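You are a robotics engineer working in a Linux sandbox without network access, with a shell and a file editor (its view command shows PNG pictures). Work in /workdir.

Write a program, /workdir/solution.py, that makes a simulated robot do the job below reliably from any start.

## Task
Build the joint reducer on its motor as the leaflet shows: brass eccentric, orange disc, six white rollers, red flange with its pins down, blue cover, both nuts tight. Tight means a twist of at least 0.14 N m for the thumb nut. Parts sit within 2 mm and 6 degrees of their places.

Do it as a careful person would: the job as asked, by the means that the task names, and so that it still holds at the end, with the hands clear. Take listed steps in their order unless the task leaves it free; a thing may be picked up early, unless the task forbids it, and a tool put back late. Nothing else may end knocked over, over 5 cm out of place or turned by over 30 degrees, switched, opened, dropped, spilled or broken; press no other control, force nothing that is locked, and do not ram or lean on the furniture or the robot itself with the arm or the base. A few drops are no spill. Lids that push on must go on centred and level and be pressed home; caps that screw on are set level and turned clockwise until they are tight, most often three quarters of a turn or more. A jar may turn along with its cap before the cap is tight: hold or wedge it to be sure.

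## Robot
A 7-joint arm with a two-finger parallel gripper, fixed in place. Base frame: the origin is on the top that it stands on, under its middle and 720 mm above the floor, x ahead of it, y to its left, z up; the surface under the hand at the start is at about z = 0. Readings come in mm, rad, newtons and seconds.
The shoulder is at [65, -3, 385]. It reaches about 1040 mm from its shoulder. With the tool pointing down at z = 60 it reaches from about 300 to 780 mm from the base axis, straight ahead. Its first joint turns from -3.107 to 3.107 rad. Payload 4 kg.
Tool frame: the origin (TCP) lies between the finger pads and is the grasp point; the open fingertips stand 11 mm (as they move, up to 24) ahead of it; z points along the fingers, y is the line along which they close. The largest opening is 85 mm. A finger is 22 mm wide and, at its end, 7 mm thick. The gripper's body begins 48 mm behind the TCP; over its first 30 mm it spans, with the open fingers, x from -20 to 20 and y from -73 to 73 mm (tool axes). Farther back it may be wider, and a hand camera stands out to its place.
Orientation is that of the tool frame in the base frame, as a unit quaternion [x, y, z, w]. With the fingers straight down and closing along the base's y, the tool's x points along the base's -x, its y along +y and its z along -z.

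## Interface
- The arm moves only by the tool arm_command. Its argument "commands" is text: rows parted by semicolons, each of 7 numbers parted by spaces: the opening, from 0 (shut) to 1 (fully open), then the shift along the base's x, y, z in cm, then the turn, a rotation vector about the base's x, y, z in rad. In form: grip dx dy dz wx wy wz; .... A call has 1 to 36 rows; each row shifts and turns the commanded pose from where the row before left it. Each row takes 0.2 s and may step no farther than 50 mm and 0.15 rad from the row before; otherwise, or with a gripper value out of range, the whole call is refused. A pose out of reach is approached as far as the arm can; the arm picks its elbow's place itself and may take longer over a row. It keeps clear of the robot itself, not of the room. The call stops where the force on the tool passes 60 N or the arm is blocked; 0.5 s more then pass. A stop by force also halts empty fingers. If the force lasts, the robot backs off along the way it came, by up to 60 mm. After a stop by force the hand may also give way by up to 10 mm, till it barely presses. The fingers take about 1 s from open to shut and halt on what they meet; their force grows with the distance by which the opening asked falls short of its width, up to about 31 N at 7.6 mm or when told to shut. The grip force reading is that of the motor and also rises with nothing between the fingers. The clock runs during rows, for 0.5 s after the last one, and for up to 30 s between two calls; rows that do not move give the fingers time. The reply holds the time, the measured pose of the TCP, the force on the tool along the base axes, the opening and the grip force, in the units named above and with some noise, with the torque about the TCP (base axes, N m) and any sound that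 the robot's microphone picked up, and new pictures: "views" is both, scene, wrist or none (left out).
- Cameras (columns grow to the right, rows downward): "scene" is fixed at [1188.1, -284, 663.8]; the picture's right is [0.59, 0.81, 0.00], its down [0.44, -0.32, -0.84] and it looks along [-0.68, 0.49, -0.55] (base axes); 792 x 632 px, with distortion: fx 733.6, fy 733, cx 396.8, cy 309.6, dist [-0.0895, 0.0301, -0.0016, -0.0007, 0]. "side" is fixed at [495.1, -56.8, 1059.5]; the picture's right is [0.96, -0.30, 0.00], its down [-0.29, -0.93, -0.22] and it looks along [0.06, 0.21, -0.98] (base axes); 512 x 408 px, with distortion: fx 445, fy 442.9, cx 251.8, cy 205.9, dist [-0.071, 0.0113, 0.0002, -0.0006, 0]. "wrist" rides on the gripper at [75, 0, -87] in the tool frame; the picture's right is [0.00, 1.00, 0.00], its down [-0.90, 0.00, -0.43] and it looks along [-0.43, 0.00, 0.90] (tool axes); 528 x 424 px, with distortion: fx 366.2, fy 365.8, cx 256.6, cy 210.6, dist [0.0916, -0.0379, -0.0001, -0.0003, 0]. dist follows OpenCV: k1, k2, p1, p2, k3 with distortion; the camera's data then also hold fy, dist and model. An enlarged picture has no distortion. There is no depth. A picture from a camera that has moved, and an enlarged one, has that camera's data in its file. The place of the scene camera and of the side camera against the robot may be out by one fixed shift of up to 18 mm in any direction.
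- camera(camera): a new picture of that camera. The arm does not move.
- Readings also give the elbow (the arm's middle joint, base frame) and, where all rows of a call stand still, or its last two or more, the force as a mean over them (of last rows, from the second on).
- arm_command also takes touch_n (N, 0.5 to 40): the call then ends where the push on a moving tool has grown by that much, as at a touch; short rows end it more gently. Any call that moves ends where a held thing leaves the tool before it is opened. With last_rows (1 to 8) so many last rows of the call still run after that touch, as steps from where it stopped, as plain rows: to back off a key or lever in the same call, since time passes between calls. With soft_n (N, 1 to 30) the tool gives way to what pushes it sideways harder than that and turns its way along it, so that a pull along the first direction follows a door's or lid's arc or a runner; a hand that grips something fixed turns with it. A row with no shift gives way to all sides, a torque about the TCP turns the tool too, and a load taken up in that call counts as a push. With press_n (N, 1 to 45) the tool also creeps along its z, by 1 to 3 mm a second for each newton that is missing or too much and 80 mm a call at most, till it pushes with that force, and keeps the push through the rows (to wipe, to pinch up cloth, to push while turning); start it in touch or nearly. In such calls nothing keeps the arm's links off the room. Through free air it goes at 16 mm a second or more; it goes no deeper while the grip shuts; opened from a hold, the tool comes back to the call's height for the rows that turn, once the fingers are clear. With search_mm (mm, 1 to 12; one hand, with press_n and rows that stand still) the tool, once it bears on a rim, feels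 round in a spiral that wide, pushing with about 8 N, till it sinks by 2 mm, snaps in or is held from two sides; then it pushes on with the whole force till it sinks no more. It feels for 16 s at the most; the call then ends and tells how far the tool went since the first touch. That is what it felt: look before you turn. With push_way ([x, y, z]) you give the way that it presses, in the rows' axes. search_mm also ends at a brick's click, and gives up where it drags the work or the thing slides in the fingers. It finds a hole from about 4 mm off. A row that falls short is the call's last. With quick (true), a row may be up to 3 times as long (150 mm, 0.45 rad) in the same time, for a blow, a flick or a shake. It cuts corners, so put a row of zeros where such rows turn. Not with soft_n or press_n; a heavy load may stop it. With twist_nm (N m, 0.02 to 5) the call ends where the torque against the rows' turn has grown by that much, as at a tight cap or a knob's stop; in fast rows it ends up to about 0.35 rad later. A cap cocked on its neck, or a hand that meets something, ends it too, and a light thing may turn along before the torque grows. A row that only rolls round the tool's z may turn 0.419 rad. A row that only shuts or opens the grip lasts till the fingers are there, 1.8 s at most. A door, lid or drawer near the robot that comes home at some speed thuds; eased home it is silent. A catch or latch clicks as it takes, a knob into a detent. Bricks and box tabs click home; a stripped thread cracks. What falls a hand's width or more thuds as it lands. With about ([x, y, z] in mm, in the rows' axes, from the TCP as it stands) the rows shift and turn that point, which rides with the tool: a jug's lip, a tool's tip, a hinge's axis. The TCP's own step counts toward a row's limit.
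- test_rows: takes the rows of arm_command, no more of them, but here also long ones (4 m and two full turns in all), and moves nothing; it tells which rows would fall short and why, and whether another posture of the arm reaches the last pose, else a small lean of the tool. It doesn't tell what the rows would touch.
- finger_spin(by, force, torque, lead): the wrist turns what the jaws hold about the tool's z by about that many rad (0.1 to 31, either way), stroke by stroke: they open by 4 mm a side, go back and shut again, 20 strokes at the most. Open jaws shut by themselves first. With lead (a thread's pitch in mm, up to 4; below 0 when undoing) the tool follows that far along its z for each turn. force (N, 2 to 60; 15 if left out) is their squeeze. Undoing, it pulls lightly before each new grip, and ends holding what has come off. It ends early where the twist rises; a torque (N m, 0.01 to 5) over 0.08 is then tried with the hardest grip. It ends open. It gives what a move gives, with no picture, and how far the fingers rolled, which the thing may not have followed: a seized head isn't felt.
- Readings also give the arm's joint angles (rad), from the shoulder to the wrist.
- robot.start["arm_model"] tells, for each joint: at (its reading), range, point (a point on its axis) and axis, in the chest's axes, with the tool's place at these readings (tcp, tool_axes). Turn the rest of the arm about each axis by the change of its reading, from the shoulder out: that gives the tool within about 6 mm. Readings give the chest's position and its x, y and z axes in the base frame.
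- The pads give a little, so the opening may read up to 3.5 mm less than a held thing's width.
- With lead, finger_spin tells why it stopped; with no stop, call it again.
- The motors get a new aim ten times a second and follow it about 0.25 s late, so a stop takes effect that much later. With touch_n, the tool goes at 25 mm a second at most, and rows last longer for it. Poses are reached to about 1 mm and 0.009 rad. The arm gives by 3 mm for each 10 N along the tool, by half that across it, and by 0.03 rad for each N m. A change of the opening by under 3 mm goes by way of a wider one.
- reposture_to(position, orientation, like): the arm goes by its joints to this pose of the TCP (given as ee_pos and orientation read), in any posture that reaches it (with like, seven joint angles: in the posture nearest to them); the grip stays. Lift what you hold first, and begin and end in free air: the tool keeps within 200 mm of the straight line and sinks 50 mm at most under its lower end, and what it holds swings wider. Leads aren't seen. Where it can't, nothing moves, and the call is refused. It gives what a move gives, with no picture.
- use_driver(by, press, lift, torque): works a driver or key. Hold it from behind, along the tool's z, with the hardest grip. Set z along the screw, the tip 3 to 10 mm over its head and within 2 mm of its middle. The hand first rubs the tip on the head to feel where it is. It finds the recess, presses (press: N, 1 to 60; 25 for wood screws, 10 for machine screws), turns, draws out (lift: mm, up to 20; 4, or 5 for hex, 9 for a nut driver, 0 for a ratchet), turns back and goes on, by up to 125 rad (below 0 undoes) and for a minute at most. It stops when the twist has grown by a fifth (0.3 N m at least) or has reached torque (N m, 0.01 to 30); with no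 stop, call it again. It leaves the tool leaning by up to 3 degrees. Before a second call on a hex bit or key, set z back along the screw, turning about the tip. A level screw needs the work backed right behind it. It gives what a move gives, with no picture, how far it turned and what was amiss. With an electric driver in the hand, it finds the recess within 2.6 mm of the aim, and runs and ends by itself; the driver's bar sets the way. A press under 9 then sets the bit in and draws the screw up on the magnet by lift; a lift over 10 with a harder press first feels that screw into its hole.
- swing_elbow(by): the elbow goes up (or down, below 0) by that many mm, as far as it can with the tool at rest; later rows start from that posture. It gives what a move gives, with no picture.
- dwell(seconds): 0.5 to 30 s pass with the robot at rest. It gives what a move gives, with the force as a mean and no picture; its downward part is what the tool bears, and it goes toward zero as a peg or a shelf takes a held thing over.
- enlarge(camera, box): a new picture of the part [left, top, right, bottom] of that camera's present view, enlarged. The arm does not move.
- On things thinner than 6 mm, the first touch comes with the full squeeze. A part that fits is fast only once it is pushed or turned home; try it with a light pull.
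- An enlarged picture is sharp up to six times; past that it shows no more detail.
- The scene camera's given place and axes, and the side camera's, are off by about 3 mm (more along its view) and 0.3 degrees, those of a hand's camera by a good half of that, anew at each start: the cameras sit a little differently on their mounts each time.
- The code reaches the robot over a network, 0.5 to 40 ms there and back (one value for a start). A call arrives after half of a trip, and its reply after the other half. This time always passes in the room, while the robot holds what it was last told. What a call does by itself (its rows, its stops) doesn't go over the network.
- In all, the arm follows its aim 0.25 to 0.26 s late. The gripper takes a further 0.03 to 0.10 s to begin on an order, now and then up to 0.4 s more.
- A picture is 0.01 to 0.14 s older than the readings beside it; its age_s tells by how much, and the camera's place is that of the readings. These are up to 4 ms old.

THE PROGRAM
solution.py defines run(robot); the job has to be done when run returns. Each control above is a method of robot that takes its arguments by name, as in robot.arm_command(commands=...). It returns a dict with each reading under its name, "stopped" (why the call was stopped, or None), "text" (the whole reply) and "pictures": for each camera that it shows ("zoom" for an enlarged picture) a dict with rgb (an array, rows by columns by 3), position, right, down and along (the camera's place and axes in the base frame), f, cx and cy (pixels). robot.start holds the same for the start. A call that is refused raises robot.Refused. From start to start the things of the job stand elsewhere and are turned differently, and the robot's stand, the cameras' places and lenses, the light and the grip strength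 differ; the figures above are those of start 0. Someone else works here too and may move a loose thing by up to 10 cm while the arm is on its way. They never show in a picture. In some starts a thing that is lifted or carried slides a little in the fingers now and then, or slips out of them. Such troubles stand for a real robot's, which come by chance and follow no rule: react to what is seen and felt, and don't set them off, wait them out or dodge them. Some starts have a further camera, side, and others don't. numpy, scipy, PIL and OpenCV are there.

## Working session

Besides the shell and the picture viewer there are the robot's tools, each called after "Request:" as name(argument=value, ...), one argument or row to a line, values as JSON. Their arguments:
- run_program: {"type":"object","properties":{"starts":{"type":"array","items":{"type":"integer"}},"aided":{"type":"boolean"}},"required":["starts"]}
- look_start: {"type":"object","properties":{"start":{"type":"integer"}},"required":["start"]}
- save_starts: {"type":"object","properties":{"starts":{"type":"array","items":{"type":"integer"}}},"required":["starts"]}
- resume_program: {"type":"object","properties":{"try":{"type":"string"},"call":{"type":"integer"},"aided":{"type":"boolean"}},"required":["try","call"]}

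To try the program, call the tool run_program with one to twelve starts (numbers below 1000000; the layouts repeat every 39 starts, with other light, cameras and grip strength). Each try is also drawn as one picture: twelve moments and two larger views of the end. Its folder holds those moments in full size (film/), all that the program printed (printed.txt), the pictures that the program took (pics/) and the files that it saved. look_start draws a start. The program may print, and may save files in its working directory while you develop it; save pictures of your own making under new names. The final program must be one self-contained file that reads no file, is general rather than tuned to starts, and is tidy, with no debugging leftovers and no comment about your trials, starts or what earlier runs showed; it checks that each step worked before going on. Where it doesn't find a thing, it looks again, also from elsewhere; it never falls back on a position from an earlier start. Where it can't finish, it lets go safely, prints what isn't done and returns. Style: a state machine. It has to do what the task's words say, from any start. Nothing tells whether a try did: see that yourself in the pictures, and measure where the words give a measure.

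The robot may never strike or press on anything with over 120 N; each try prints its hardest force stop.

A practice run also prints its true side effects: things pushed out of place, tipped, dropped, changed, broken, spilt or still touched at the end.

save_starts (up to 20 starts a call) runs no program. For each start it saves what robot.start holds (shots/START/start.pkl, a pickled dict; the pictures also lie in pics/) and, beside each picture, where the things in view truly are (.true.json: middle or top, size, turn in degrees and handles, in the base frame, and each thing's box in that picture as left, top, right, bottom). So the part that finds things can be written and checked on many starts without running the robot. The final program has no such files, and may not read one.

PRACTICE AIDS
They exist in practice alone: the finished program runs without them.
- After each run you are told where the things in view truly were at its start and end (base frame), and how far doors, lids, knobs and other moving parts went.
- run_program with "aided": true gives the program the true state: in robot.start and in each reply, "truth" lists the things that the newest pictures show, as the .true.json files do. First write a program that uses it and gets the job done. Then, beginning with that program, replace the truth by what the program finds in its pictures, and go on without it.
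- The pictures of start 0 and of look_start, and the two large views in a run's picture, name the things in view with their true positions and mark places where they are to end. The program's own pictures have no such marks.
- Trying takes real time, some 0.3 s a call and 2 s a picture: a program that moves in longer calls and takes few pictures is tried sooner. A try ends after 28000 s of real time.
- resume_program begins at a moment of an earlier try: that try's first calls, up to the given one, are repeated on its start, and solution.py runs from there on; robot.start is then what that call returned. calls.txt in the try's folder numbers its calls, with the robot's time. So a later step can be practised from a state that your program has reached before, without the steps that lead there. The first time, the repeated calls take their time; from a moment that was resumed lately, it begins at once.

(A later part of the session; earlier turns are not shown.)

```bash
cd /workdir && cat src/a_base.py src/b_arm.py
```

```text
"""Builds the joint reducer on its motor: eccentric, disc, six rollers, flange, cover, two thumb nuts.

Lengths are in mm and angles in rad, in the robot's base frame unless said otherwise.
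"""
from dataclasses import dataclass, field, replace
from functools import cached_property, lru_cache
from itertools import product

import cv2
import numpy as np
from scipy import ndimage, optimize
from scipy.spatial.transform import Rotation

TAU = 2 * np.pi
UP = np.array([0.0, 0.0, 1.0])


class Trouble(Exception):
    """A step did not work out; the state machine decides what to do about it."""


class Dropped(Trouble):
    """The part has left the fingers."""


# ---------------------------------------------------------------- geometry

def unit(v):
    v = np.asarray(v, float)
    return v / np.maximum(np.linalg.norm(v, axis=-1, keepdims=True), 1e-9)


def wrap(angle, period=TAU):
    return (angle + period / 2) % period - period / 2


def turn(vector):
    return cv2.Rodrigues(np.asarray(vector, float))[0]


def turn_z(angle):
    return turn(UP * angle)


def turn_of(matrix):
    return Rotation.from_matrix(matrix).as_rotvec()


def flat(angle):
    """The level unit vector at this azimuth."""
    return np.array([np.cos(angle), np.sin(angle), 0.0])


def azimuth(v):
    return np.arctan2(v[1], v[0])


def angle_between(a, b):
    return np.arctan2(np.linalg.norm(np.cross(a, b)), np.dot(a, b))


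def swing(a, b):
    """The shortest turn, as a rotation vector, that takes direction a to b."""
    axis = np.cross(a, b)
    if np.linalg.norm(axis) < 1e-9:
        axis = np.cross(a, flat(1.0))
    return unit(axis) * angle_between(a, b)


def apart(a, b):
    """The level distance between two points."""
    return np.hypot(a[0] - b[0], a[1] - b[1])


def at_height(point, z):
    return np.array([point[0], point[1], z], float)


@dataclass(frozen=True)
class Pose:
    p: np.ndarray
    R: np.ndarray = field(default_factory=lambda: np.eye(3))

    def __matmul__(self, other):
        if isinstance(other, Pose):
            return Pose(self.p + self.R @ other.p, self.R @ other.R)
        return self.p + np.asarray(other, float) @ self.R.T

    def inverse(self):
        return Pose(-self.R.T @ self.p, self.R.T)

    def shifted(self, by):
        return Pose(self.p + by, self.R)

    def turned(self, vector):
        return Pose(self.p, turn(vector) @ self.R)

    @property
    def axis(self):
        return self.R[:, 2]

    @property
    def yaw(self):
        """The turn about the vertical that is left once the z axis is swung to the vertical."""
        vertical = UP if self.axis[2] >= 0 else -UP
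        return azimuth(turn(swing(self.axis, vertical)) @ self.R[:, 0])


def nudged(pose, change):
    """The pose after a small shift and turn, both in the base frame."""
    return Pose(pose.p + change[:3], turn(change[3:6]) @ pose.R)


# ---------------------------------------------------------------- arm

UPPER_ARM, FOREARM, HAND_LENGTH = 420.8, 314.4, 309.5
FULL_OPENING = 85.0
CAMERA_SLANT = 0.4447
CAMERA_IN_TOOL = Pose(np.array([75.0, 0.0, -87.0]), turn([0, -CAMERA_SLANT, 0]) @ turn_z(np.pi / 2))
STILL = (np.zeros(3), np.zeros(3))


def tool_turn(heading, lean=0.0):
    """Fingers down with the camera's side toward heading; lean swings the fingertips that way too."""
    return turn_z(heading) @ turn([0, -lean, 0]) @ np.diag([1.0, -1.0, -1.0])


def lean_and_heading(pose):
    lean = swing(-UP, pose.axis)
    return lean, azimuth(turn(-lean) @ pose.R[:, 0])


def stated_camera(picture):
    axes = np.column_stack([picture["right"], picture["down"], picture["along"]])
    return Pose(np.array(picture["position"], float), Rotation.from_matrix(axes).as_matrix())


class Arm:
    """Moves the tool and keeps the latest readings, brought in line with the places given for the hand camera."""

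    def __init__(self, robot):
        self.robot = robot
        self.bias = np.zeros(6)
        self.note(robot.start)
        true = stated_camera(robot.start["pictures"]["wrist"]) @ CAMERA_IN_TOOL.inverse()
        self.bias = np.concatenate([true.p - self.pose.p, turn_of(true.R @ self.pose.R.T)])
        self.note(robot.start)
        self.aim = self.pose
        self.shoulder = np.array(robot.start["chest position"]) + at_height(robot.start["arm_model"]["point"][0], 0)
        self.opening, self.load_width = FULL_OPENING, 0.0

    def note(self, reply):
        read = Pose(np.array(reply["ee_pos"], float), Rotation.from_quat(reply["orientation"]).as_matrix())
        self.pose = nudged(read, self.bias)
        self.force = np.array(reply["force"], float)
        self.width = reply["gripper_width"]
        self.joints = np.array(reply["joint angles"])
        return reply

    def bearing(self, point):
        return azimuth(point - self.shoulder)

    def posture(self, pose):
        """With the elbow up: the wrist's distance from the shoulder, its bend forward and aside, and its roll."""
        span = pose.p - HAND_LENGTH * pose.axis - self.shoulder
        reach = np.linalg.norm(span)
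        cosine = (FOREARM ** 2 + reach ** 2 - UPPER_ARM ** 2) / (2 * FOREARM * reach)
        normal = flat(azimuth(span) + np.pi / 2)
        forearm = turn(normal * np.arccos(np.clip(cosine, -1, 1))) @ span / reach
        bend = swing(forearm, pose.axis)
        forward, aside = bend @ normal, np.cross(normal, bend) @ forearm
        hinge = unit(bend) if forward > 0.1 else normal
        return reach, forward, aside, np.arctan2(np.cross(hinge, pose.R[:, 1]) @ pose.axis, -hinge @ pose.R[:, 1])

    def ease(self, pose):
        """How far a pose is from the arm's limits: 1 is comfortable, below 0 is to be avoided."""
        reach, forward, aside, roll = self.posture(pose)
        unbent = (forward - 0.12) / 0.4
        if reach > 620 and abs(aside) < 0.2 and forward > -0.4:
            unbent = max(unbent, 0.3)
        return min(1.0, unbent, (729 - reach) / 30, (reach - 255) / 40, (1.95 - np.hypot(forward, aside)) / 0.2,
                   (apart(pose.p - HAND_LENGTH * pose.axis, self.shoulder) - 130) / 60, (2.7 - abs(roll)) / 0.5)

    def path(self, start, goal, step=45.0, arc=False):
        """Poses from start to goal, straight or in an arc round the base; the tool rolls the way its joint allows."""
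        (lean, heading), (last_lean, last_heading) = lean_and_heading(start), lean_and_heading(goal)
        bearing, last_bearing = self.bearing(start.p), self.bearing(goal.p)
        sweep = wrap(last_bearing - bearing)
        roll = wrap(last_heading - heading)
        if abs(roll) > 0.5:
            roll = wrap(last_heading - last_bearing) - wrap(heading - bearing) + sweep
        radius, last_radius = apart(start.p, self.shoulder), apart(goal.p, self.shoulder)
        length = np.linalg.norm(goal.p - start.p) + arc * 0.3 * abs(sweep) * max(radius, last_radius)
        count = int(max(1, np.ceil(length / step), np.ceil((abs(roll) + np.linalg.norm(last_lean - lean)) / 0.14)))
        poses = []
        for t in np.arange(1, count + 1) / count:
            point = start.p + t * (goal.p - start.p)
            if arc:
                point = at_height(self.shoulder + (radius + t * (last_radius - radius)) * flat(bearing + t * sweep), point[2])
            poses.append(Pose(point, turn(lean + t * (last_lean - lean)) @ tool_turn(heading + t * roll)))
        return poses

    def send(self, rows, **options):
        """Runs rows of (shift, turn) with the present opening; returns why they were stopped, or None."""
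        grip = self.opening / FULL_OPENING
        text = "; ".join(" ".join(f"{x:.5f}" for x in (grip, *np.divide(shift, 10), *spin)) for shift, spin in rows)
        stopped = self.note(self.robot.arm_command(commands=text, **options))["stopped"]
        for shift, spin in rows:
            self.aim = self.aim.shifted(shift).turned(spin)
        if not stopped and self.off(self.aim, 4.0, 0.03):
            self.note(self.robot.dwell(seconds=1.0))
        if stopped or self.off(self.aim, 8.0, 0.06):
            self.aim = self.pose
        if self.width < 0.55 * self.load_width - 1:
            raise Dropped("the part slipped out of the fingers")
        return stopped

    def off(self, pose, distance, angle):
        return np.linalg.norm(pose.p - self.pose.p) > distance or np.linalg.norm(turn_of(pose.R @ self.pose.R.T)) > angle

    def follow(self, poses, **options):
        rows = [(b.p - a.p, turn_of(b.R @ a.R.T)) for a, b in zip([self.aim, *poses], poses)]
        for i in range(0, len(rows), 36):
            stopped = self.send(rows[i:i + 36], **options)
            if stopped:
                return stopped
        return None

    def move(self, goal, step=45.0, **options):
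        return self.follow(self.path(self.aim, goal, step), **options)

    def correct(self, goal, step=10.0, **options):
        """Moves by what the readings say is missing."""
        return self.move(Pose(self.aim.p + goal.p - self.pose.p, goal.R @ self.pose.R.T @ self.aim.R), step, **options)

    def grip(self, opening):
        self.opening, self.load_width = float(np.clip(opening, 0, FULL_OPENING)), 0.0
        self.send([STILL])
        return self.width

    def spin(self, **options):
        """Turns what the fingers hold, stroke by stroke, and lets go; returns how far, and why it stopped, or None."""
        self.load_width = 0.0
        reply = self.note(self.robot.finger_spin(**options))
        self.aim, self.opening = self.pose, self.width
        return abs(reply["fingers rolled"]), reply["stopped"]

    def twisted(self):
        """Whether the elbow or the wrist has swung out of the usual posture."""
        return self.joints[5] < -0.5 or np.any(abs(self.joints[[2, 4, 6]]) > (1.3, 2.0, 2.9))

    def reposture(self, pose):
        like = [-self.bearing(pose.p), 0.8, 0.0, 1.5, 0.0, 0.8, 0.0]
        self.note(self.robot.reposture_to(position=pose.p.tolist(), like=like,
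                                          orientation=Rotation.from_matrix(pose.R).as_quat().tolist()))
        self.aim = self.pose
```

```bash
cd /workdir && cat src/h_job.py
```

```text
# ---------------------------------------------------------------- the job

@dataclass(frozen=True)
class Step:
    """A part's place over the motor's plate, the top of what it goes over, and how far it is then screwed down."""
    shape: Part
    place: tuple
    entry: float
    thread: float = 0.0


STEPS = (Step(ECCENTRIC, (-THROW, 0, 6), SHAFT_HEIGHT), Step(DISC, (-THROW, 0, 5), 12.0),
         *(Step(ROLLER, (*at, 10), PIN_HEIGHT if k % 3 else STUD_HEIGHT) for k, at in enumerate(circle_of(6, PIN_CIRCLE))),
         Step(FLANGE, (0, 0, 23), SHAFT_HEIGHT), Step(COVER, (0, 0, 29), 42.5),
         *(Step(NUT, (side * PIN_CIRCLE, 0, 39), STUD_HEIGHT, 6.0) for side in (1, -1)))
NUT_TORQUE, NUT_PITCH = 0.2, 1.0
MOST_SETBACKS, MOST_GRASPS = 10, 12
SURVEYS = ((260, 440, 0.0), (230, 350, 0.5), (400, 440, 0.5))


class Job:
    """The states. Each is a method that does its work, checks it and returns the next state, or raises Trouble."""

    def __init__(self, robot):
        self.rig = Rig(robot)
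        self.arm, self.bench, self.planner = self.rig.arm, self.rig.bench, Planner(self.rig)
        self.motor = self.sighting = self.part = self.stance = self.origin = self.retreat = self.lost = None
        self.for_seat = False
        self.done = self.setbacks = self.grasps = self.surveys = self.misfits = 0

    @property
    def step(self):
        return STEPS[self.done]

    @property
    def seat(self):
        return self.motor.pose @ Pose(np.array(self.step.place) + PLATE_TOP * UP)

    # Finding things

    def find_motor(self):
        rig = self.rig
        places = [place for name, picture in rig.robot.start["pictures"].items() if name != "wrist"
                  for place in motor_guesses(View(picture), 2)]
        places += [at_height(self.arm.shoulder + 480 * flat(bearing), 0) for bearing in (0, 0.8, -0.8, 1.6, -1.6, 2.4, -2.4)]
        rig.floor = HIGH_FLOOR
        for place in places:
            if rig.stand_off(place, 450, heading=self.arm.bearing(place)):
                for guess in motor_guesses(rig.look(), 2):
                    view = rig.look_at(guess + 50 * UP, 85)
                    self.sighting = view, fit_motor(view, guess)
                    if self.sighting[1].score > 0.5:
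                        return self.measure_motor
        raise Trouble("the motor is nowhere to be seen")

    def measure_motor(self):
        """Looks at the motor from three sides, which also tells how the camera really sits on the hand."""
        rig, (view, motor) = self.rig, self.sighting
        sightings, close_ups = [(view, motor.pose)], []
        shaft = at_height(motor.pose.p, PLATE_TOP + SHAFT_HEIGHT)
        rig.floor = 120.0
        for side in (0.0, 1.75, -1.75):
            if rig.stand_off(shaft, 185, -CAMERA_SLANT, self.arm.bearing(shaft) + side):
                view = rig.look_at(shaft - 15 * UP, 62)
                seen = refine(slide(motor, view, 10, 1.0), [view], (5, 5, 4, 0.01, 0.01, 0.05), reaches=(3, 2, 1.2, 0.8, 0.5, 0.4, 0.3))
                if seen.score > 0.45:
                    sightings.append((view, seen.pose))
                    close_ups.append(rig.look_at(shaft, 0))
        if len(close_ups) < 2:
            raise Trouble("the motor could not be measured")
        pose, rig.mount_error = calibrate(sightings)
        for view in close_ups:
            view.camera = view.stated @ rig.mount_error
        flats = [sum(refine(Thing(SHAFT_END, pose.turned(UP * half)), [view], (0.2, 0.2, 0, 0, 0, 0), reaches=(0.4, 0.3)).score
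                     for view in close_ups) for half in (0, np.pi)]
        self.motor = Thing(MOTOR, pose.turned(UP * np.pi * np.argmax(flats)))
        self.bench.fixtures.append(self.motor)
        return self.survey

    def survey(self):
        """Looks over the whole bench, each time from other places."""
        rig, bench, middle, views = self.rig, self.bench, self.motor.pose.p, []
        radius, distance, offset = SURVEYS[self.surveys % len(SURVEYS)]
        self.surveys += 1
        rig.floor = LOW_FLOOR if bench.ground else HIGH_FLOOR
        for place in [middle, *(middle + radius * flat(self.arm.bearing(middle) + offset + k * TAU / 6) for k in range(6))]:
            if rig.stand_off(place, distance, heading=self.arm.bearing(place), without=bench.things()):
                views += rig.tiles()
        if not views:
            raise Trouble("the bench could not be looked over")
        bench.fixtures += find_fixtures(views, self.motor, bench.fixtures)
        bench.loose = [thing for thing in bench.loose if thing.shape is not CLUTTER]
        bench.tint = bench_tint(views) if bench.tint is None else bench.tint
        bench.take_stock(views)
        bench.ground += bare_ground(views, bench.fixtures, [thing for thing in bench.loose if thing.shape is not CLUTTER], bench.tint)
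        rig.floor = LOW_FLOOR
        return self.choose

    def search(self):
        """Looks round the place where a part was lost."""
        place, self.lost = at_height(self.lost, 0), None
        if self.rig.stand_off(place, 330, without=self.bench.things()):
            self.bench.take_stock(self.rig.tiles())
        return self.choose

    def choose(self):
        if self.done == len(STEPS):
            return self.park
        parts = [thing for thing in self.bench.loose if thing.shape is self.step.shape]
        if not parts:
            self.setbacks += 3
            return self.survey if self.setbacks <= MOST_SETBACKS else self.give_up
        self.part = max(parts, key=lambda part: min(part.score, 0.62) - 0.3 * part.refusals - apart(part.pose.p, self.seat.p) / 1e4)
        return self.inspect

    def inspect(self):
        """Measures the part from close by, from the side and from above, and takes stock of its neighbours."""
        rig, bench, part, views = self.rig, self.bench, self.part, []
        place = part.pose.p
        for slant, spread in ((-0.9, 0.2), (0.0, 0.9)):
            if rig.stand_off(place, 170 + part.shape.size, slant, spread=spread, without=[part]):
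                views.insert(0, rig.look_at(place, part.shape.size + 24))
        if not views:
            part.refusals += 1
            raise Trouble("the camera cannot get a view of the part")
        seen = identify(PALE if part.shape in PALE else (part.shape,), place, views, bench.things(part), 0.55)
        bench.loose.remove(part)
        if not is_upright(part.pose):
            seen = likeliest([seen, refine(part, views, (2, 2, 1.5, 0.15, 0.15, 0.15), bench.things())], 1)[0]
        if seen.score < 0.45:
            self.lost = place
            if seen.score > 0.33:
                bench.loose.append(Thing(CLUTTER, Pose(at_height(place, 0))))
            raise Trouble(f"there is no {part.shape.name} where one was seen")
        self.part = replace(seen, refusals=part.refusals)
        bench.loose.append(self.part)
        bench.take_stock([rig.look()], self.part)
        return self.plan if seen.shape is part.shape else self.choose

    # Handling a part

    def plan(self):
        """Takes the part straight to its seat if it can, else to a better place first, else moves its neighbour."""
        part, planner = self.part, self.planner
        self.stance = planner.straight_grasp(part, self.seat) if part.shape is self.step.shape else None
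        self.for_seat = self.stance is not None
        self.stance = self.stance or planner.regrasp(part)
        if self.stance:
            return self.pick
        part.refusals += 1
        self.setbacks += 1
        near = [thing for thing in self.bench.loose if thing.shape is not CLUTTER and thing.refusals < part.refusals
                and apart(thing.pose.p, part.pose.p) < thing.shape.size + 70]
        if not near or self.setbacks > MOST_SETBACKS:
            raise Trouble(f"the fingers cannot get at the {part.shape.name}")
        self.part = min(near, key=lambda thing: apart(thing.pose.p, part.pose.p) - thing.shape.size)
        return self.inspect

    def pick(self):
        rig, arm, part, stance = self.rig, self.arm, self.part, self.stance
        self.grasps += 1
        if self.grasps > MOST_GRASPS:
            return self.give_up
        arm.grip(stance.opening)
        rig.travel(stance.hover)
        view = rig.look_at(part.pose.p, part.shape.size + 20)
        seen = refine(part, [view], (1, 1, 0, 0, 0, 0), self.bench.things(part))
        if seen.shown > 3 * part.shape.size and (seen.score < 0.33 or apart(seen.pose.p, part.pose.p) > 2.5):
            raise Trouble(f"the {part.shape.name} has moved")
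        self.retreat = stance.hover
        self.planner.failed.append(stance.pose)
        rig.approach(stance.pose)
        if abs(arm.grip(0) - stance.width) > 3.5:
            arm.grip(stance.opening)
            raise Trouble(f"the fingers did not get the {part.shape.name}")
        self.planner.failed.pop()
        held = arm.pose.inverse() @ part.pose
        rig.held, arm.load_width = Thing(part.shape, held.shifted((0, 0 if part.shape.lobed else -held.p[1], 0))), arm.width
        self.bench.loose.remove(part)
        self.origin = stance
        rig.feel_held(carried=False)
        self.back_out()
        return self.carry if self.for_seat else self.set_down

    def back_out(self):
        if self.retreat is not None:
            self.arm.move(self.retreat, 15.0)
            self.retreat = None

    def set_down(self):
        rig, arm = self.rig, self.arm
        stance = self.planner.setting_down(rig.held, arm.width) or self.origin
        place = stance.pose @ rig.held.pose
        rig.travel(stance.hover)
        rig.feel_held()
        goal = stance.pose.shifted(UP * (place.p[2] - (stance.pose @ rig.held.pose.p)[2]))
        self.retreat = stance.hover
        rig.approach(goal.shifted(3 * UP))
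        arm.correct(goal.shifted(-3 * UP), 2.0, touch_n=3)
        self.part = Thing(rig.held.shape, arm.pose @ rig.held.pose)
        self.bench.loose.append(self.part)
        rig.release(stance.opening)
        self.back_out()
        return self.inspect if self.part.shape is self.step.shape else self.choose

    def carry(self):
        """Brings the part over its seat, and again if it has shifted in the fingers on the way."""
        rig = self.rig
        for _ in range(3):
            stance, before = self.planner.seating(rig.held, self.seat), rig.held.pose
            if not stance:
                break
            rig.travel(stance.hover)
            rig.feel_held()
            self.stance = replace(stance, pose=stance.pose @ before @ rig.held.pose.inverse())
            if np.linalg.norm(before.p - rig.held.pose.p) < 1.5 and angle_between(before.axis, rig.held.pose.axis) < 0.03:
                return self.insert
        return self.set_down

    def insert(self):
        """Lowers the part onto its seat, or onto its thread; where it catches, the hand feels for the hole."""
        rig, arm, step = self.rig, self.arm, self.step
        goal = self.stance.pose.shifted(UP * step.thread)
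        self.retreat = self.stance.hover
        rig.approach(self.stance.pose.shifted(UP * (step.entry + 2 - step.place[2] - step.shape.surface[:, 2].min())))
        arm.correct(goal.shifted(-2 * UP), 2.0 if step.thread else 4.0, touch_n=4 if step.thread else 8)
        for _ in range(2):
            if arm.pose.p[2] > goal.p[2] + 2:
                arm.send([STILL] * 3, press_n=12, search_mm=3, push_way=[0, 0, -1])
                arm.aim = arm.pose
        if arm.pose.p[2] > goal.p[2] + 2:
            self.misfits += 1
            raise Trouble(f"the {step.shape.name} does not go home")
        if step.thread:
            return self.screw
        rig.release(self.stance.opening)
        return self.verify

    def screw(self):
        self.rig.held = None
        for _ in range(6):
            _, stopped = self.arm.spin(by=30, torque=NUT_TORQUE, lead=NUT_PITCH)
            if stopped:
                break
        return self.verify

    def verify(self):
        """Looks whether the part is on its seat, stuck above it, or gone."""
        rig, bench, step, seat = self.rig, self.bench, self.step, self.seat
        if self.retreat is not None:
            self.retreat = Pose(at_height(self.arm.pose.p, self.retreat.p[2]), self.arm.pose.R)
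        self.back_out()
        views, things = [rig.look_at(seat.p, step.shape.size + 24)], bench.things()
        slack = (0.7, 0.7, 1.0, 0, 0, 0.1 * (step.shape.fold < 24))
        seated, *raised = (refine(Thing(step.shape, seat.shifted(UP * up)), views, slack, things) for up in (0, *range(5, 32, 3)))
        seen = best([seated] + [replace(thing, score=thing.score - 0.08) for thing in raised])
        if seen.score > 0.4 and seen.pose.p[2] < seat.p[2] + 3.5:
            bench.fitted.append(Thing(step.shape, seat))
            self.done += 1
            self.setbacks = self.grasps = self.misfits = 0
            self.planner.failed.clear()
            return self.choose
        if seen.score > 0.4:
            bench.loose.append(seen)
        else:
            self.lost = seat.p
        raise Trouble(f"the {step.shape.name} is not on its seat")

    # Troubles and endings

    def after(self, trouble):
        """The state that follows a trouble."""
        self.setbacks += 1
        self.trouble = trouble
        if isinstance(trouble, Dropped):
            self.lost, self.rig.held, self.arm.load_width = self.arm.pose @ self.rig.held.pose.p, None, 0.0
        beyond = self.setbacks - MOST_SETBACKS
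        return self.recover if beyond <= 0 else self.give_up if beyond <= 5 else None

    def recover(self):
        if self.lost is not None and apart(self.lost, self.seat.p) < 5 and isinstance(self.trouble, Dropped):
            self.lost = None
            return self.verify
        self.back_out()
        if self.motor is None:
            return self.find_motor
        if self.rig.held:
            return self.carry if self.for_seat and self.misfits % 2 else self.set_down
        return self.choose if self.lost is None else self.search

    def give_up(self):
        self.setbacks = max(self.setbacks, MOST_SETBACKS + 1)
        self.back_out()
        if self.rig.held:
            self.set_down()
        return self.park

    def park(self):
        self.rig.travel(self.rig.neutral(Pose(at_height(self.arm.pose.p, 350))))
        return None


def run(robot):
    job = Job(robot)
    state = job.find_motor
    while state:
        try:
            state = state()
        except (Trouble, robot.Refused) as trouble:
            state = job.after(trouble)
    if job.done < len(STEPS):
        print("Not done:", ", ".join(step.shape.name for step in STEPS[job.done:]))
    else:
        print("The reducer is built.")
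```

```bash
cd /workdir && cat src/f_bench.py src/g_plan.py
```

```text
# ---------------------------------------------------------------- the bench, and moving over it

HIGH_FLOOR, LOW_FLOOR = 290.0, 42.0


class Bench:
    """What is known to stand on the bench."""

    def __init__(self):
        self.fixtures = [Thing(PEDESTAL, Pose(np.zeros(3)))]
        self.loose = []
        self.fitted = []
        self.ground = []
        self.tint = None

    def things(self, *without):
        return [thing for thing in self.fixtures + self.loose + self.fitted if thing not in without]

    def take_stock(self, views, measured=None):
        """Brings the list of loose things, but for one just measured, in line with what the views show."""
        for part in [thing for thing in self.loose if thing.shape is not CLUTTER and thing is not measured]:
            showing = [view for view in views if view.shows(part.pose.p, 10)]
            if showing:
                seen = refine(part, showing, (1.5, 1.5, 0, 0, 0, 0), in_the_way(part.pose.p, showing, self.things(part)))
                if seen.score > max(0.55, part.score - 0.1):
                    part.pose = seen.pose
                elif seen.score < 0.3 and seen.shown > 4 * part.shape.size:
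                    self.loose.remove(part)
        self.loose += find_parts(views, self.things(), self.tint)

    def clearance(self, points, margins=0.0, without=(), floor=0.0):
        """How much room the points have beyond their margins, up to 30 mm."""
        room = np.minimum(points[..., 2] - floor, 40.0)
        for thing in self.things(*without):
            room = np.minimum(room, thing.distance(points, 40.0))
        return min(30.0, np.min(room - margins))


class Rig:
    """The arm and its camera over the bench."""

    def __init__(self, robot):
        self.robot, self.arm, self.bench = robot, Arm(robot), Bench()
        self.lens = robot.start["pictures"]["wrist"]
        self.mount_error = Pose(np.zeros(3))
        self.held = None
        self.floor = HIGH_FLOOR

    def room(self, pose, opening=None, held=None, **options):
        """The clearance of the hand at this pose, with a thing that it holds (posed in the tool's frame)."""
        points, margins = hand_points(round(self.arm.width if opening is None else opening))
        if held:
            points = np.vstack([points, held.pose @ held.shape.surface])
            margins = np.concatenate([margins, np.zeros(len(held.shape.surface))])
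        return self.bench.clearance(pose @ points, margins, **options)

    def free(self, pose):
        return self.room(pose, held=self.held, floor=self.floor)

    def route(self, goal):
        """The lowest easy way to the goal that keeps clear of everything, as poses."""
        arm, start = self.arm, self.arm.aim
        room, ease = min(12.0, self.free(start) - 1, self.free(goal) - 1), min(0.15, arm.ease(start), arm.ease(goal)) - 0.1
        top = max(start.p[2], goal.p[2])
        for level, upright in product((None, *(z for z in (top, 100, 135, 170, 220, 280, 340) if z >= top)), (False, True)):
            ends = [Pose(at_height(pose.p, level or pose.p[2]), pose.R) for pose in (start, goal)]
            stops = [start, ends[0], *([self.neutral(pose) for pose in ends] if upright else []), ends[1], goal]
            poses = [pose for a, b in zip(stops, stops[1:]) if a is start or np.abs(a.p - b.p).max() + np.abs(a.R - b.R).max() > 1e-3
                     for pose in arm.path(a, b, arc=True)]
            if all(arm.ease(pose) >= ease for pose in poses) and all(self.free(pose) >= room for pose in self.dense(poses)):
                return poses
        raise Trouble("there is no free way for the hand")

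    def dense(self, poses):
        return [pose for a, b in zip([self.arm.aim, *poses], poses) for pose in self.arm.path(a, b, 24.0)]

    def neutral(self, pose):
        """An easy pose near this one, with the fingers straight down."""
        bearing, radius = self.arm.bearing(pose.p), np.clip(apart(pose.p, self.arm.shoulder), 430, 620)
        return Pose(at_height(self.arm.shoulder + radius * flat(bearing), pose.p[2]), tool_turn(bearing))

    def untwist(self):
        """Brings the arm back to its usual posture, high above everything."""
        self.arm.move(Pose(at_height(self.arm.pose.p, max(self.arm.pose.p[2], 380)), self.arm.pose.R))
        self.arm.reposture(self.neutral(self.arm.pose))

    def travel(self, goal):
        for attempt in range(4):
            self.arm.follow(self.route(goal))
            arrived = not self.arm.off(goal, 8.0, 0.06)
            if self.arm.twisted() or (attempt and not arrived):
                self.untwist()
            elif arrived:
                return
        raise Trouble("the arm does not get where it is sent")

    def stand_off(self, target, distance, slant=0.0, heading=None, spread=0.9, without=()):
        """Moves the camera to look at the target, as nearly as it can at that slant and heading; tells if it could."""
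        arm, options = self.arm, []
        wanted = lean_and_heading(arm.aim)[1] if heading is None else heading
        for side, off in product(arm.bearing(target) + np.arange(-2.0, 2.1, 0.25), np.arange(-spread, spread + 0.01, 0.1)):
            tool = tool_turn(side, CAMERA_SLANT + slant + off)
            pose = Pose(target - tool @ (CAMERA_IN_TOOL @ (UP * distance)), tool)
            ease = arm.ease(pose)
            if ease > 0.1:
                options.append((abs(off) + (0.1 if heading is None else 0.6) * abs(wrap(side - wanted)) - 0.5 * ease, pose))
        for _, pose in sorted(options, key=lambda option: option[0]):
            sight = np.linspace(target, pose @ CAMERA_IN_TOOL.p, 40)
            if self.room(pose, FULL_OPENING, floor=self.floor) > 8 and self.bench.clearance(sight[4:], without=without) > 3:
                self.travel(pose)
                if arm.opening < FULL_OPENING:
                    arm.grip(FULL_OPENING)
                return True
        return False

    def approach(self, goal):
        """Goes the last stretch to the goal gently, and corrects what the arm is off by."""
        arm = self.arm
        way = arm.aim.p - goal.p
        for rest in (14.0, 0.0):
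            if arm.correct(goal.shifted(unit(way) * min(rest, np.linalg.norm(way))), 5.0, touch_n=6):
                raise Trouble("the hand met something")
        for _ in range(3):
            if apart(arm.pose.p, goal.p) > 0.5 or arm.off(goal, 1.0, 0.012):
                arm.correct(goal, touch_n=6)

    def release(self, opening):
        self.held = None
        self.arm.grip(opening)

    def feel_held(self, carried=True):
        """Measures how the part sits between the fingers: off their middle when just gripped, slid or tipped when carried."""
        shape, pose = self.held.shape, self.held.pose
        view = self.look_at(self.arm.pose @ pose.p, shape.size + 14)
        tool, spin = view.blinds[0].pose, 0.03 * (shape.fold < 24)
        if carried:
            frame = turn(swing(tool.axis, -UP)) @ tool.R
            guesses = [nudged(tool @ pose, np.array([0, 0, -slid, *(tipped * tool.R[:, 1])]))
                       for slid, tipped in product((0, 2, 4, 6, 9), (0, -0.15, 0.15))]
            fits = [refine(Thing(shape, guess), [view], (0.15, 0.3, 1.5, 0.005, 0.04, spin), frame=frame) for guess in guesses]
            seen = best([fits[0]] + [replace(fit, score=fit.score - 0.05) for fit in fits[1:]])
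        else:
            seen = refine(Thing(shape, tool @ pose), [view], (1.0, 0.5, 0.2, 0.005, 0.01, spin), frame=tool.R)
        self.held = Thing(shape, tool.inverse() @ seen.pose, seen.score)
        return view

    def view(self, picture):
        tool = stated_camera(picture) @ CAMERA_IN_TOOL.inverse()
        return View(picture, self.mount_error, [Thing(hand_shape(round(self.arm.width)), tool)])

    def look(self):
        return self.view(self.robot.camera(camera="wrist")["pictures"]["wrist"])

    def zoom(self, middle, half):
        """An enlarged view round this pixel, reaching half pixels up and down."""
        size = np.array(self.lens["rgb"].shape[1::-1])
        half = np.clip(half, size[1] / 12, size[1] / 2 - 1) * size / size[1]
        middle = np.clip(middle, half, size - half)
        box = [int(x) for x in (*(middle - half), *(middle + half))]
        return self.view(self.robot.enlarge(camera="wrist", box=box)["pictures"]["zoom"])

    def look_at(self, point, half):
        """An enlarged view that shows at least half mm round the point."""
        local = (self.arm.pose @ CAMERA_IN_TOOL).inverse() @ point
        scale = self.lens["f"] / max(local[2], 1.0)
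        return self.zoom((self.lens["cx"], self.lens["cy"]) + scale * local[:2], scale * half)

    def tiles(self):
        """Three enlarged views that together show all that the open fingers leave free."""
        size = np.array(self.lens["rgb"].shape[1::-1])
        return [self.zoom(size * middle, 0.28 * size[1]) for middle in ((0.28, 0.3), (0.72, 0.3), (0.5, 0.72))]


# ---------------------------------------------------------------- planning grasps

LEANS = np.radians([0, 15, 30, 45, 55, 62, -15, -28, -35])
HEADINGS = np.arange(24) * TAU / 24
DOWNWARD = np.diag([1.0, -1.0, -1.0])


@dataclass
class Stance:
    """Where the tool takes or leaves a part, and the pose in free air that it comes from and goes back to."""
    pose: Pose
    hover: Pose
    width: float
    opening: float
    merit: float


class Planner:
    def __init__(self, rig):
        self.rig, self.arm = rig, rig.arm
        self.failed = []

    def stance(self, pose, width, part, guided=False):
        """The best way to grip or release the part with the tool at this pose, if any; a guided part may touch things."""
        rig, ease = self.rig, self.arm.ease(pose)
        if ease < 0.05 or any(np.linalg.norm(pose.p - other.p) < 6 and abs(pose.R - other.R).max() < 0.4 for other in self.failed):
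            return None
        rooms = {width + 2 * gap: min(rig.room(pose, width + 2 * gap, without=[part]), gap - 1) for gap in (4.5, 2.5)}
        opening = max(rooms, key=rooms.get)
        room = min(rooms[opening], rig.room(pose, width, without=[part]))
        if room < 0.5:
            return None
        held = Thing(part.shape, pose.inverse() @ part.pose)
        for way in (UP, -pose.axis):
            least = room
            for distance in (6, 12, 20, 30, 40, 50, 60, 75, 90, 110):
                hover = pose.shifted(way * distance + UP * 4)
                least = min(least, rig.room(hover, opening, None if guided else held, without=[part]))
                if least < 0.5 or self.arm.ease(hover) < 0.05:
                    break
                if rig.room(hover, opening, held, without=[part], floor=LOW_FLOOR) > 9:
                    return Stance(pose, hover, width, opening, 0.3 * least + min(ease, 0.7))
        return None

    def seating(self, held, seat):
        """The best stance that puts a held part (posed in the tool's frame) on its seat."""
        width = 2 * held.shape.band.radius
        stances = [self.stance(seat @ spin @ held.pose.inverse(), width, Thing(held.shape, seat @ spin), True)
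                   for spin in held.shape.turns()]
        return max(filter(None, stances), key=lambda stance: stance.merit, default=None)

    def straight_grasp(self, part, seat):
        """A grasp with which the part can be fitted: along its axis, or a little aslant for a seat close to the robot."""
        shape, width, guided = part.shape, 2 * part.shape.band.radius, apart(part.pose.p, seat.p) < 5
        cramped = self.arm.ease(Pose(seat.p + 25 * UP, tool_turn(self.arm.bearing(seat.p)))) < 0.2
        lean = -0.26 if cramped and shape is not NUT and not shape.lobed else 0.0
        tip = np.array([shape.band.x, 0, shape.band.high - shape.depth - 8 * lean])
        grasps = [Pose(tip, tool_turn(roll, lean)) @ Pose(-UP * fingertip(width)) for roll in ((0, np.pi) if shape.lobed else HEADINGS)]
        if shape.lobed:
            grasps = [spin @ grasp for spin in shape.turns() for grasp in grasps]
        stances = sorted(filter(None, (self.stance(part.pose @ grasp, width, part, guided) for grasp in grasps)),
                         key=lambda stance: -stance.merit)
        chosen, most = None, -np.inf
        for stance in stances:
            if stance.merit + 1.45 <= most:
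                break
            seating = self.seating(Thing(shape, stance.pose.inverse() @ part.pose), seat)
            if seating and stance.merit + seating.merit > most:
                chosen, most = stance, stance.merit + seating.merit
                if shape.fold > 1 and not shape.lobed:
                    break
        return chosen

    def slanted_grasps(self, part):
        """Grasps with a level closing line, as (tool pose, width, length of the part's contact with a pad, lean)."""
        shape, pose, band = part.shape, part.pose, part.shape.band
        length = np.linspace((0, 0, band.low), (0, 0, band.high), 21)
        if shape.lobed:
            ways = [((pose @ spin).yaw, pose @ spin @ (length + (LOBE_CONTACT, 0, 0)), 2 * band.radius) for spin in shape.turns()]
        else:
            headings = HEADINGS[:12] if abs(pose.axis[2]) > 0.98 else [azimuth(pose.axis)]
            ways = [(heading, pose @ length, 2 * band.radius) for heading in headings]
        if abs(pose.axis[2]) < 0.35 and shape.size < 20:
            ways.append((azimuth(pose.axis) + np.pi / 2, pose.p + np.linspace(-3 * UP, 3 * UP, 21), np.ptp(shape.surface[:, 2])))
        for (heading, contact, width), back, lean in product(ways, (0, np.pi), LEANS):
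            centre, tip = Pose(contact[10], tool_turn(heading + back, lean)), fingertip(width)
            if self.arm.ease(centre.shifted(-centre.axis * (tip - 6))) < 0.05:
                continue
            for across, deep in product((0, -3, 3, -6, 6, -9, 9), (-1, 1, 3, 4.5, 6, 8, 11, 14)):
                tool = centre @ Pose(np.array([across, 0, deep - tip]))
                local = tool.inverse() @ contact
                inside = np.minimum(11.5 - abs(local[:, 0]), tip - local[:, 2])
                touching = np.clip(inside / 3, 0, 1).mean() * np.linalg.norm(contact[-1] - contact[0])
                if touching >= 4.0 and inside.max() > 2.8:
                    yield tool, width, touching, lean

    @staticmethod
    def rests(part, tool, leeway=0.0):
        """How the part may be set down from this grasp, as (cost, its pose over the origin), the cheapest first."""
        axis, ahead, options = part.pose.axis, unit(np.cross(tool.R[:, 1], UP)), []
        if abs(axis @ tool.R[:, 1]) > 0.8:
            aims = [(1, unit(at_height(axis, 0)))]
        else:
            aims = [(0, UP), (0, -UP)] if part.shape.reversible else [(0, UP)]
            aims += [(1 if axis[2] < -0.2 else 2, way) for way in (ahead, -ahead) if part.shape.size < 20]
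            aims += [(3, -UP)]
        for handlings, aim in aims:
            turned = turn(swing(axis, aim)) @ part.pose.R
            there = turned @ part.pose.R.T @ tool.R
            lean = np.arctan2(there[2, 0], -there[2, 2])
            if -0.62 - leeway < lean < 1.1 + leeway:
                options.append((3 * handlings + 0.4 * abs(lean), Pose(UP * -(part.shape.surface @ turned[2]).min(), turned)))
        return sorted(options, key=lambda option: option[0])

    @staticmethod
    def fall(held, width, rest):
        """How far above its rest a held part must be let go, as the fingers would touch the bench first."""
        points, margins = hand_points(round(width + 3))
        return max(0.0, 1.2 - ((rest @ held.pose.inverse() @ points)[:, 2] - margins).min())

    def regrasp(self, part):
        """A grasp with which the part can be set down on a free spot, upright if that can be."""
        options, spots = [], self.free_spots(part)
        for tool, width, touching, lean in self.slanted_grasps(part):
            held = Thing(part.shape, tool.inverse() @ part.pose)
            for cost, rest in self.rests(part, tool)[:1]:
                fall = self.fall(held, width, rest)
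                cost += 0.4 * abs(lean) - 0.25 * min(touching, 9) + 0.02 * abs(held.pose.p[0]) + 0.4 * fall
                options += [(cost, tool, width, held, rest)] * int(fall < 4)
        chosen, least = None, np.inf
        for cost, tool, width, held, rest in sorted(options, key=lambda option: option[0]):
            if cost - 1.45 >= least:
                break
            stance = held.distance(hand_points(round(width + 3))[0], 5.0).min() > 0.7 and self.stance(tool, width, part)
            if stance and cost - stance.merit < least - 0.05 and self.setting(held, width, rest, spots, part):
                chosen, least = stance, cost - stance.merit
        return chosen

    def setting(self, held, width, rest, spots, part=None):
        """The stance with which a held part is set down in its rest on the first spot that suits."""
        fall = self.fall(held, width, rest)
        for spot in spots:
            places = [Pose(spot + fall * UP, turn_z(heading)) @ rest for heading in HEADINGS]
            eases = [self.arm.ease(place @ held.pose.inverse()) for place in places]
            for k in np.argsort(eases)[::-1]:
                tool, there = places[k] @ held.pose.inverse(), Thing(held.shape, places[k])
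                if eases[k] > 0.35 and self.onward(there, part) and self.rig.room(tool, width + 9, without=[part], floor=-50) > 6:
                    stance = self.stance(tool, width, there, True)
                    if stance:
                        return stance
        return None

    def onward(self, there, part):
        """Whether a part set down like this stands upright, or can be taken at a slant that turns it further."""
        axis = there.pose.axis
        if is_upright(there.pose) and (axis[2] > 0 or there.shape.reversible):
            return True
        headings = HEADINGS[::2] if is_upright(there.pose) else [azimuth(axis), azimuth(-axis)][:1 + there.shape.reversible]
        turns = [tool_turn(heading + back, lean) for heading in headings for back, lean in ((0, -0.6), (np.pi, 1.05))]
        tools = [Pose(there.pose.p + 6 * UP - 20 * turned[:, 2], turned) for turned in turns]
        return any(self.arm.ease(tool) > 0.4 and self.rig.room(tool, 35, without=[part], floor=-50) > 6 for tool in tools)

    def setting_down(self, held, width):
        """The best stance to set down what is held."""
        part = Thing(held.shape, self.arm.pose @ held.pose)
        rests = sorted(self.rests(part, self.arm.pose, 0.15), key=lambda rest: rest[0] + 0.4 * self.fall(held, width, rest[1]))
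        spots = self.free_spots(part)
        return next(filter(None, (self.setting(held, width, rest, spots) for _, rest in rests)), None)

    def free_spots(self, part):
        """Up to a dozen places within easy reach where the part has room on the bench, the best first."""
        bench, spots = self.rig.bench, []
        need = max(part.shape.size + 8, part.shape.band.radius + 24)
        points = np.array([point for point, room in bench.ground if room > need]).reshape(-1, 3)
        columns = points[:, None] + np.outer((5, 40, 80), UP)
        room = np.min([thing.distance(columns, 150.0).min(axis=1) for thing in bench.things(part)], axis=0)
        reach = np.linalg.norm((points - self.arm.shoulder)[:, :2], axis=1)
        cost = 0.2 * np.linalg.norm(points - part.pose.p, axis=1) + 0.2 * abs(reach - 520) - np.minimum(room - need, 45)
        for k in np.argsort(cost):
            if len(spots) < 12 and room[k] > need and 410 < reach[k] < 670 and all(apart(points[k], spot) > 30 for spot in spots):
                spots.append(points[k])
        return spots
```

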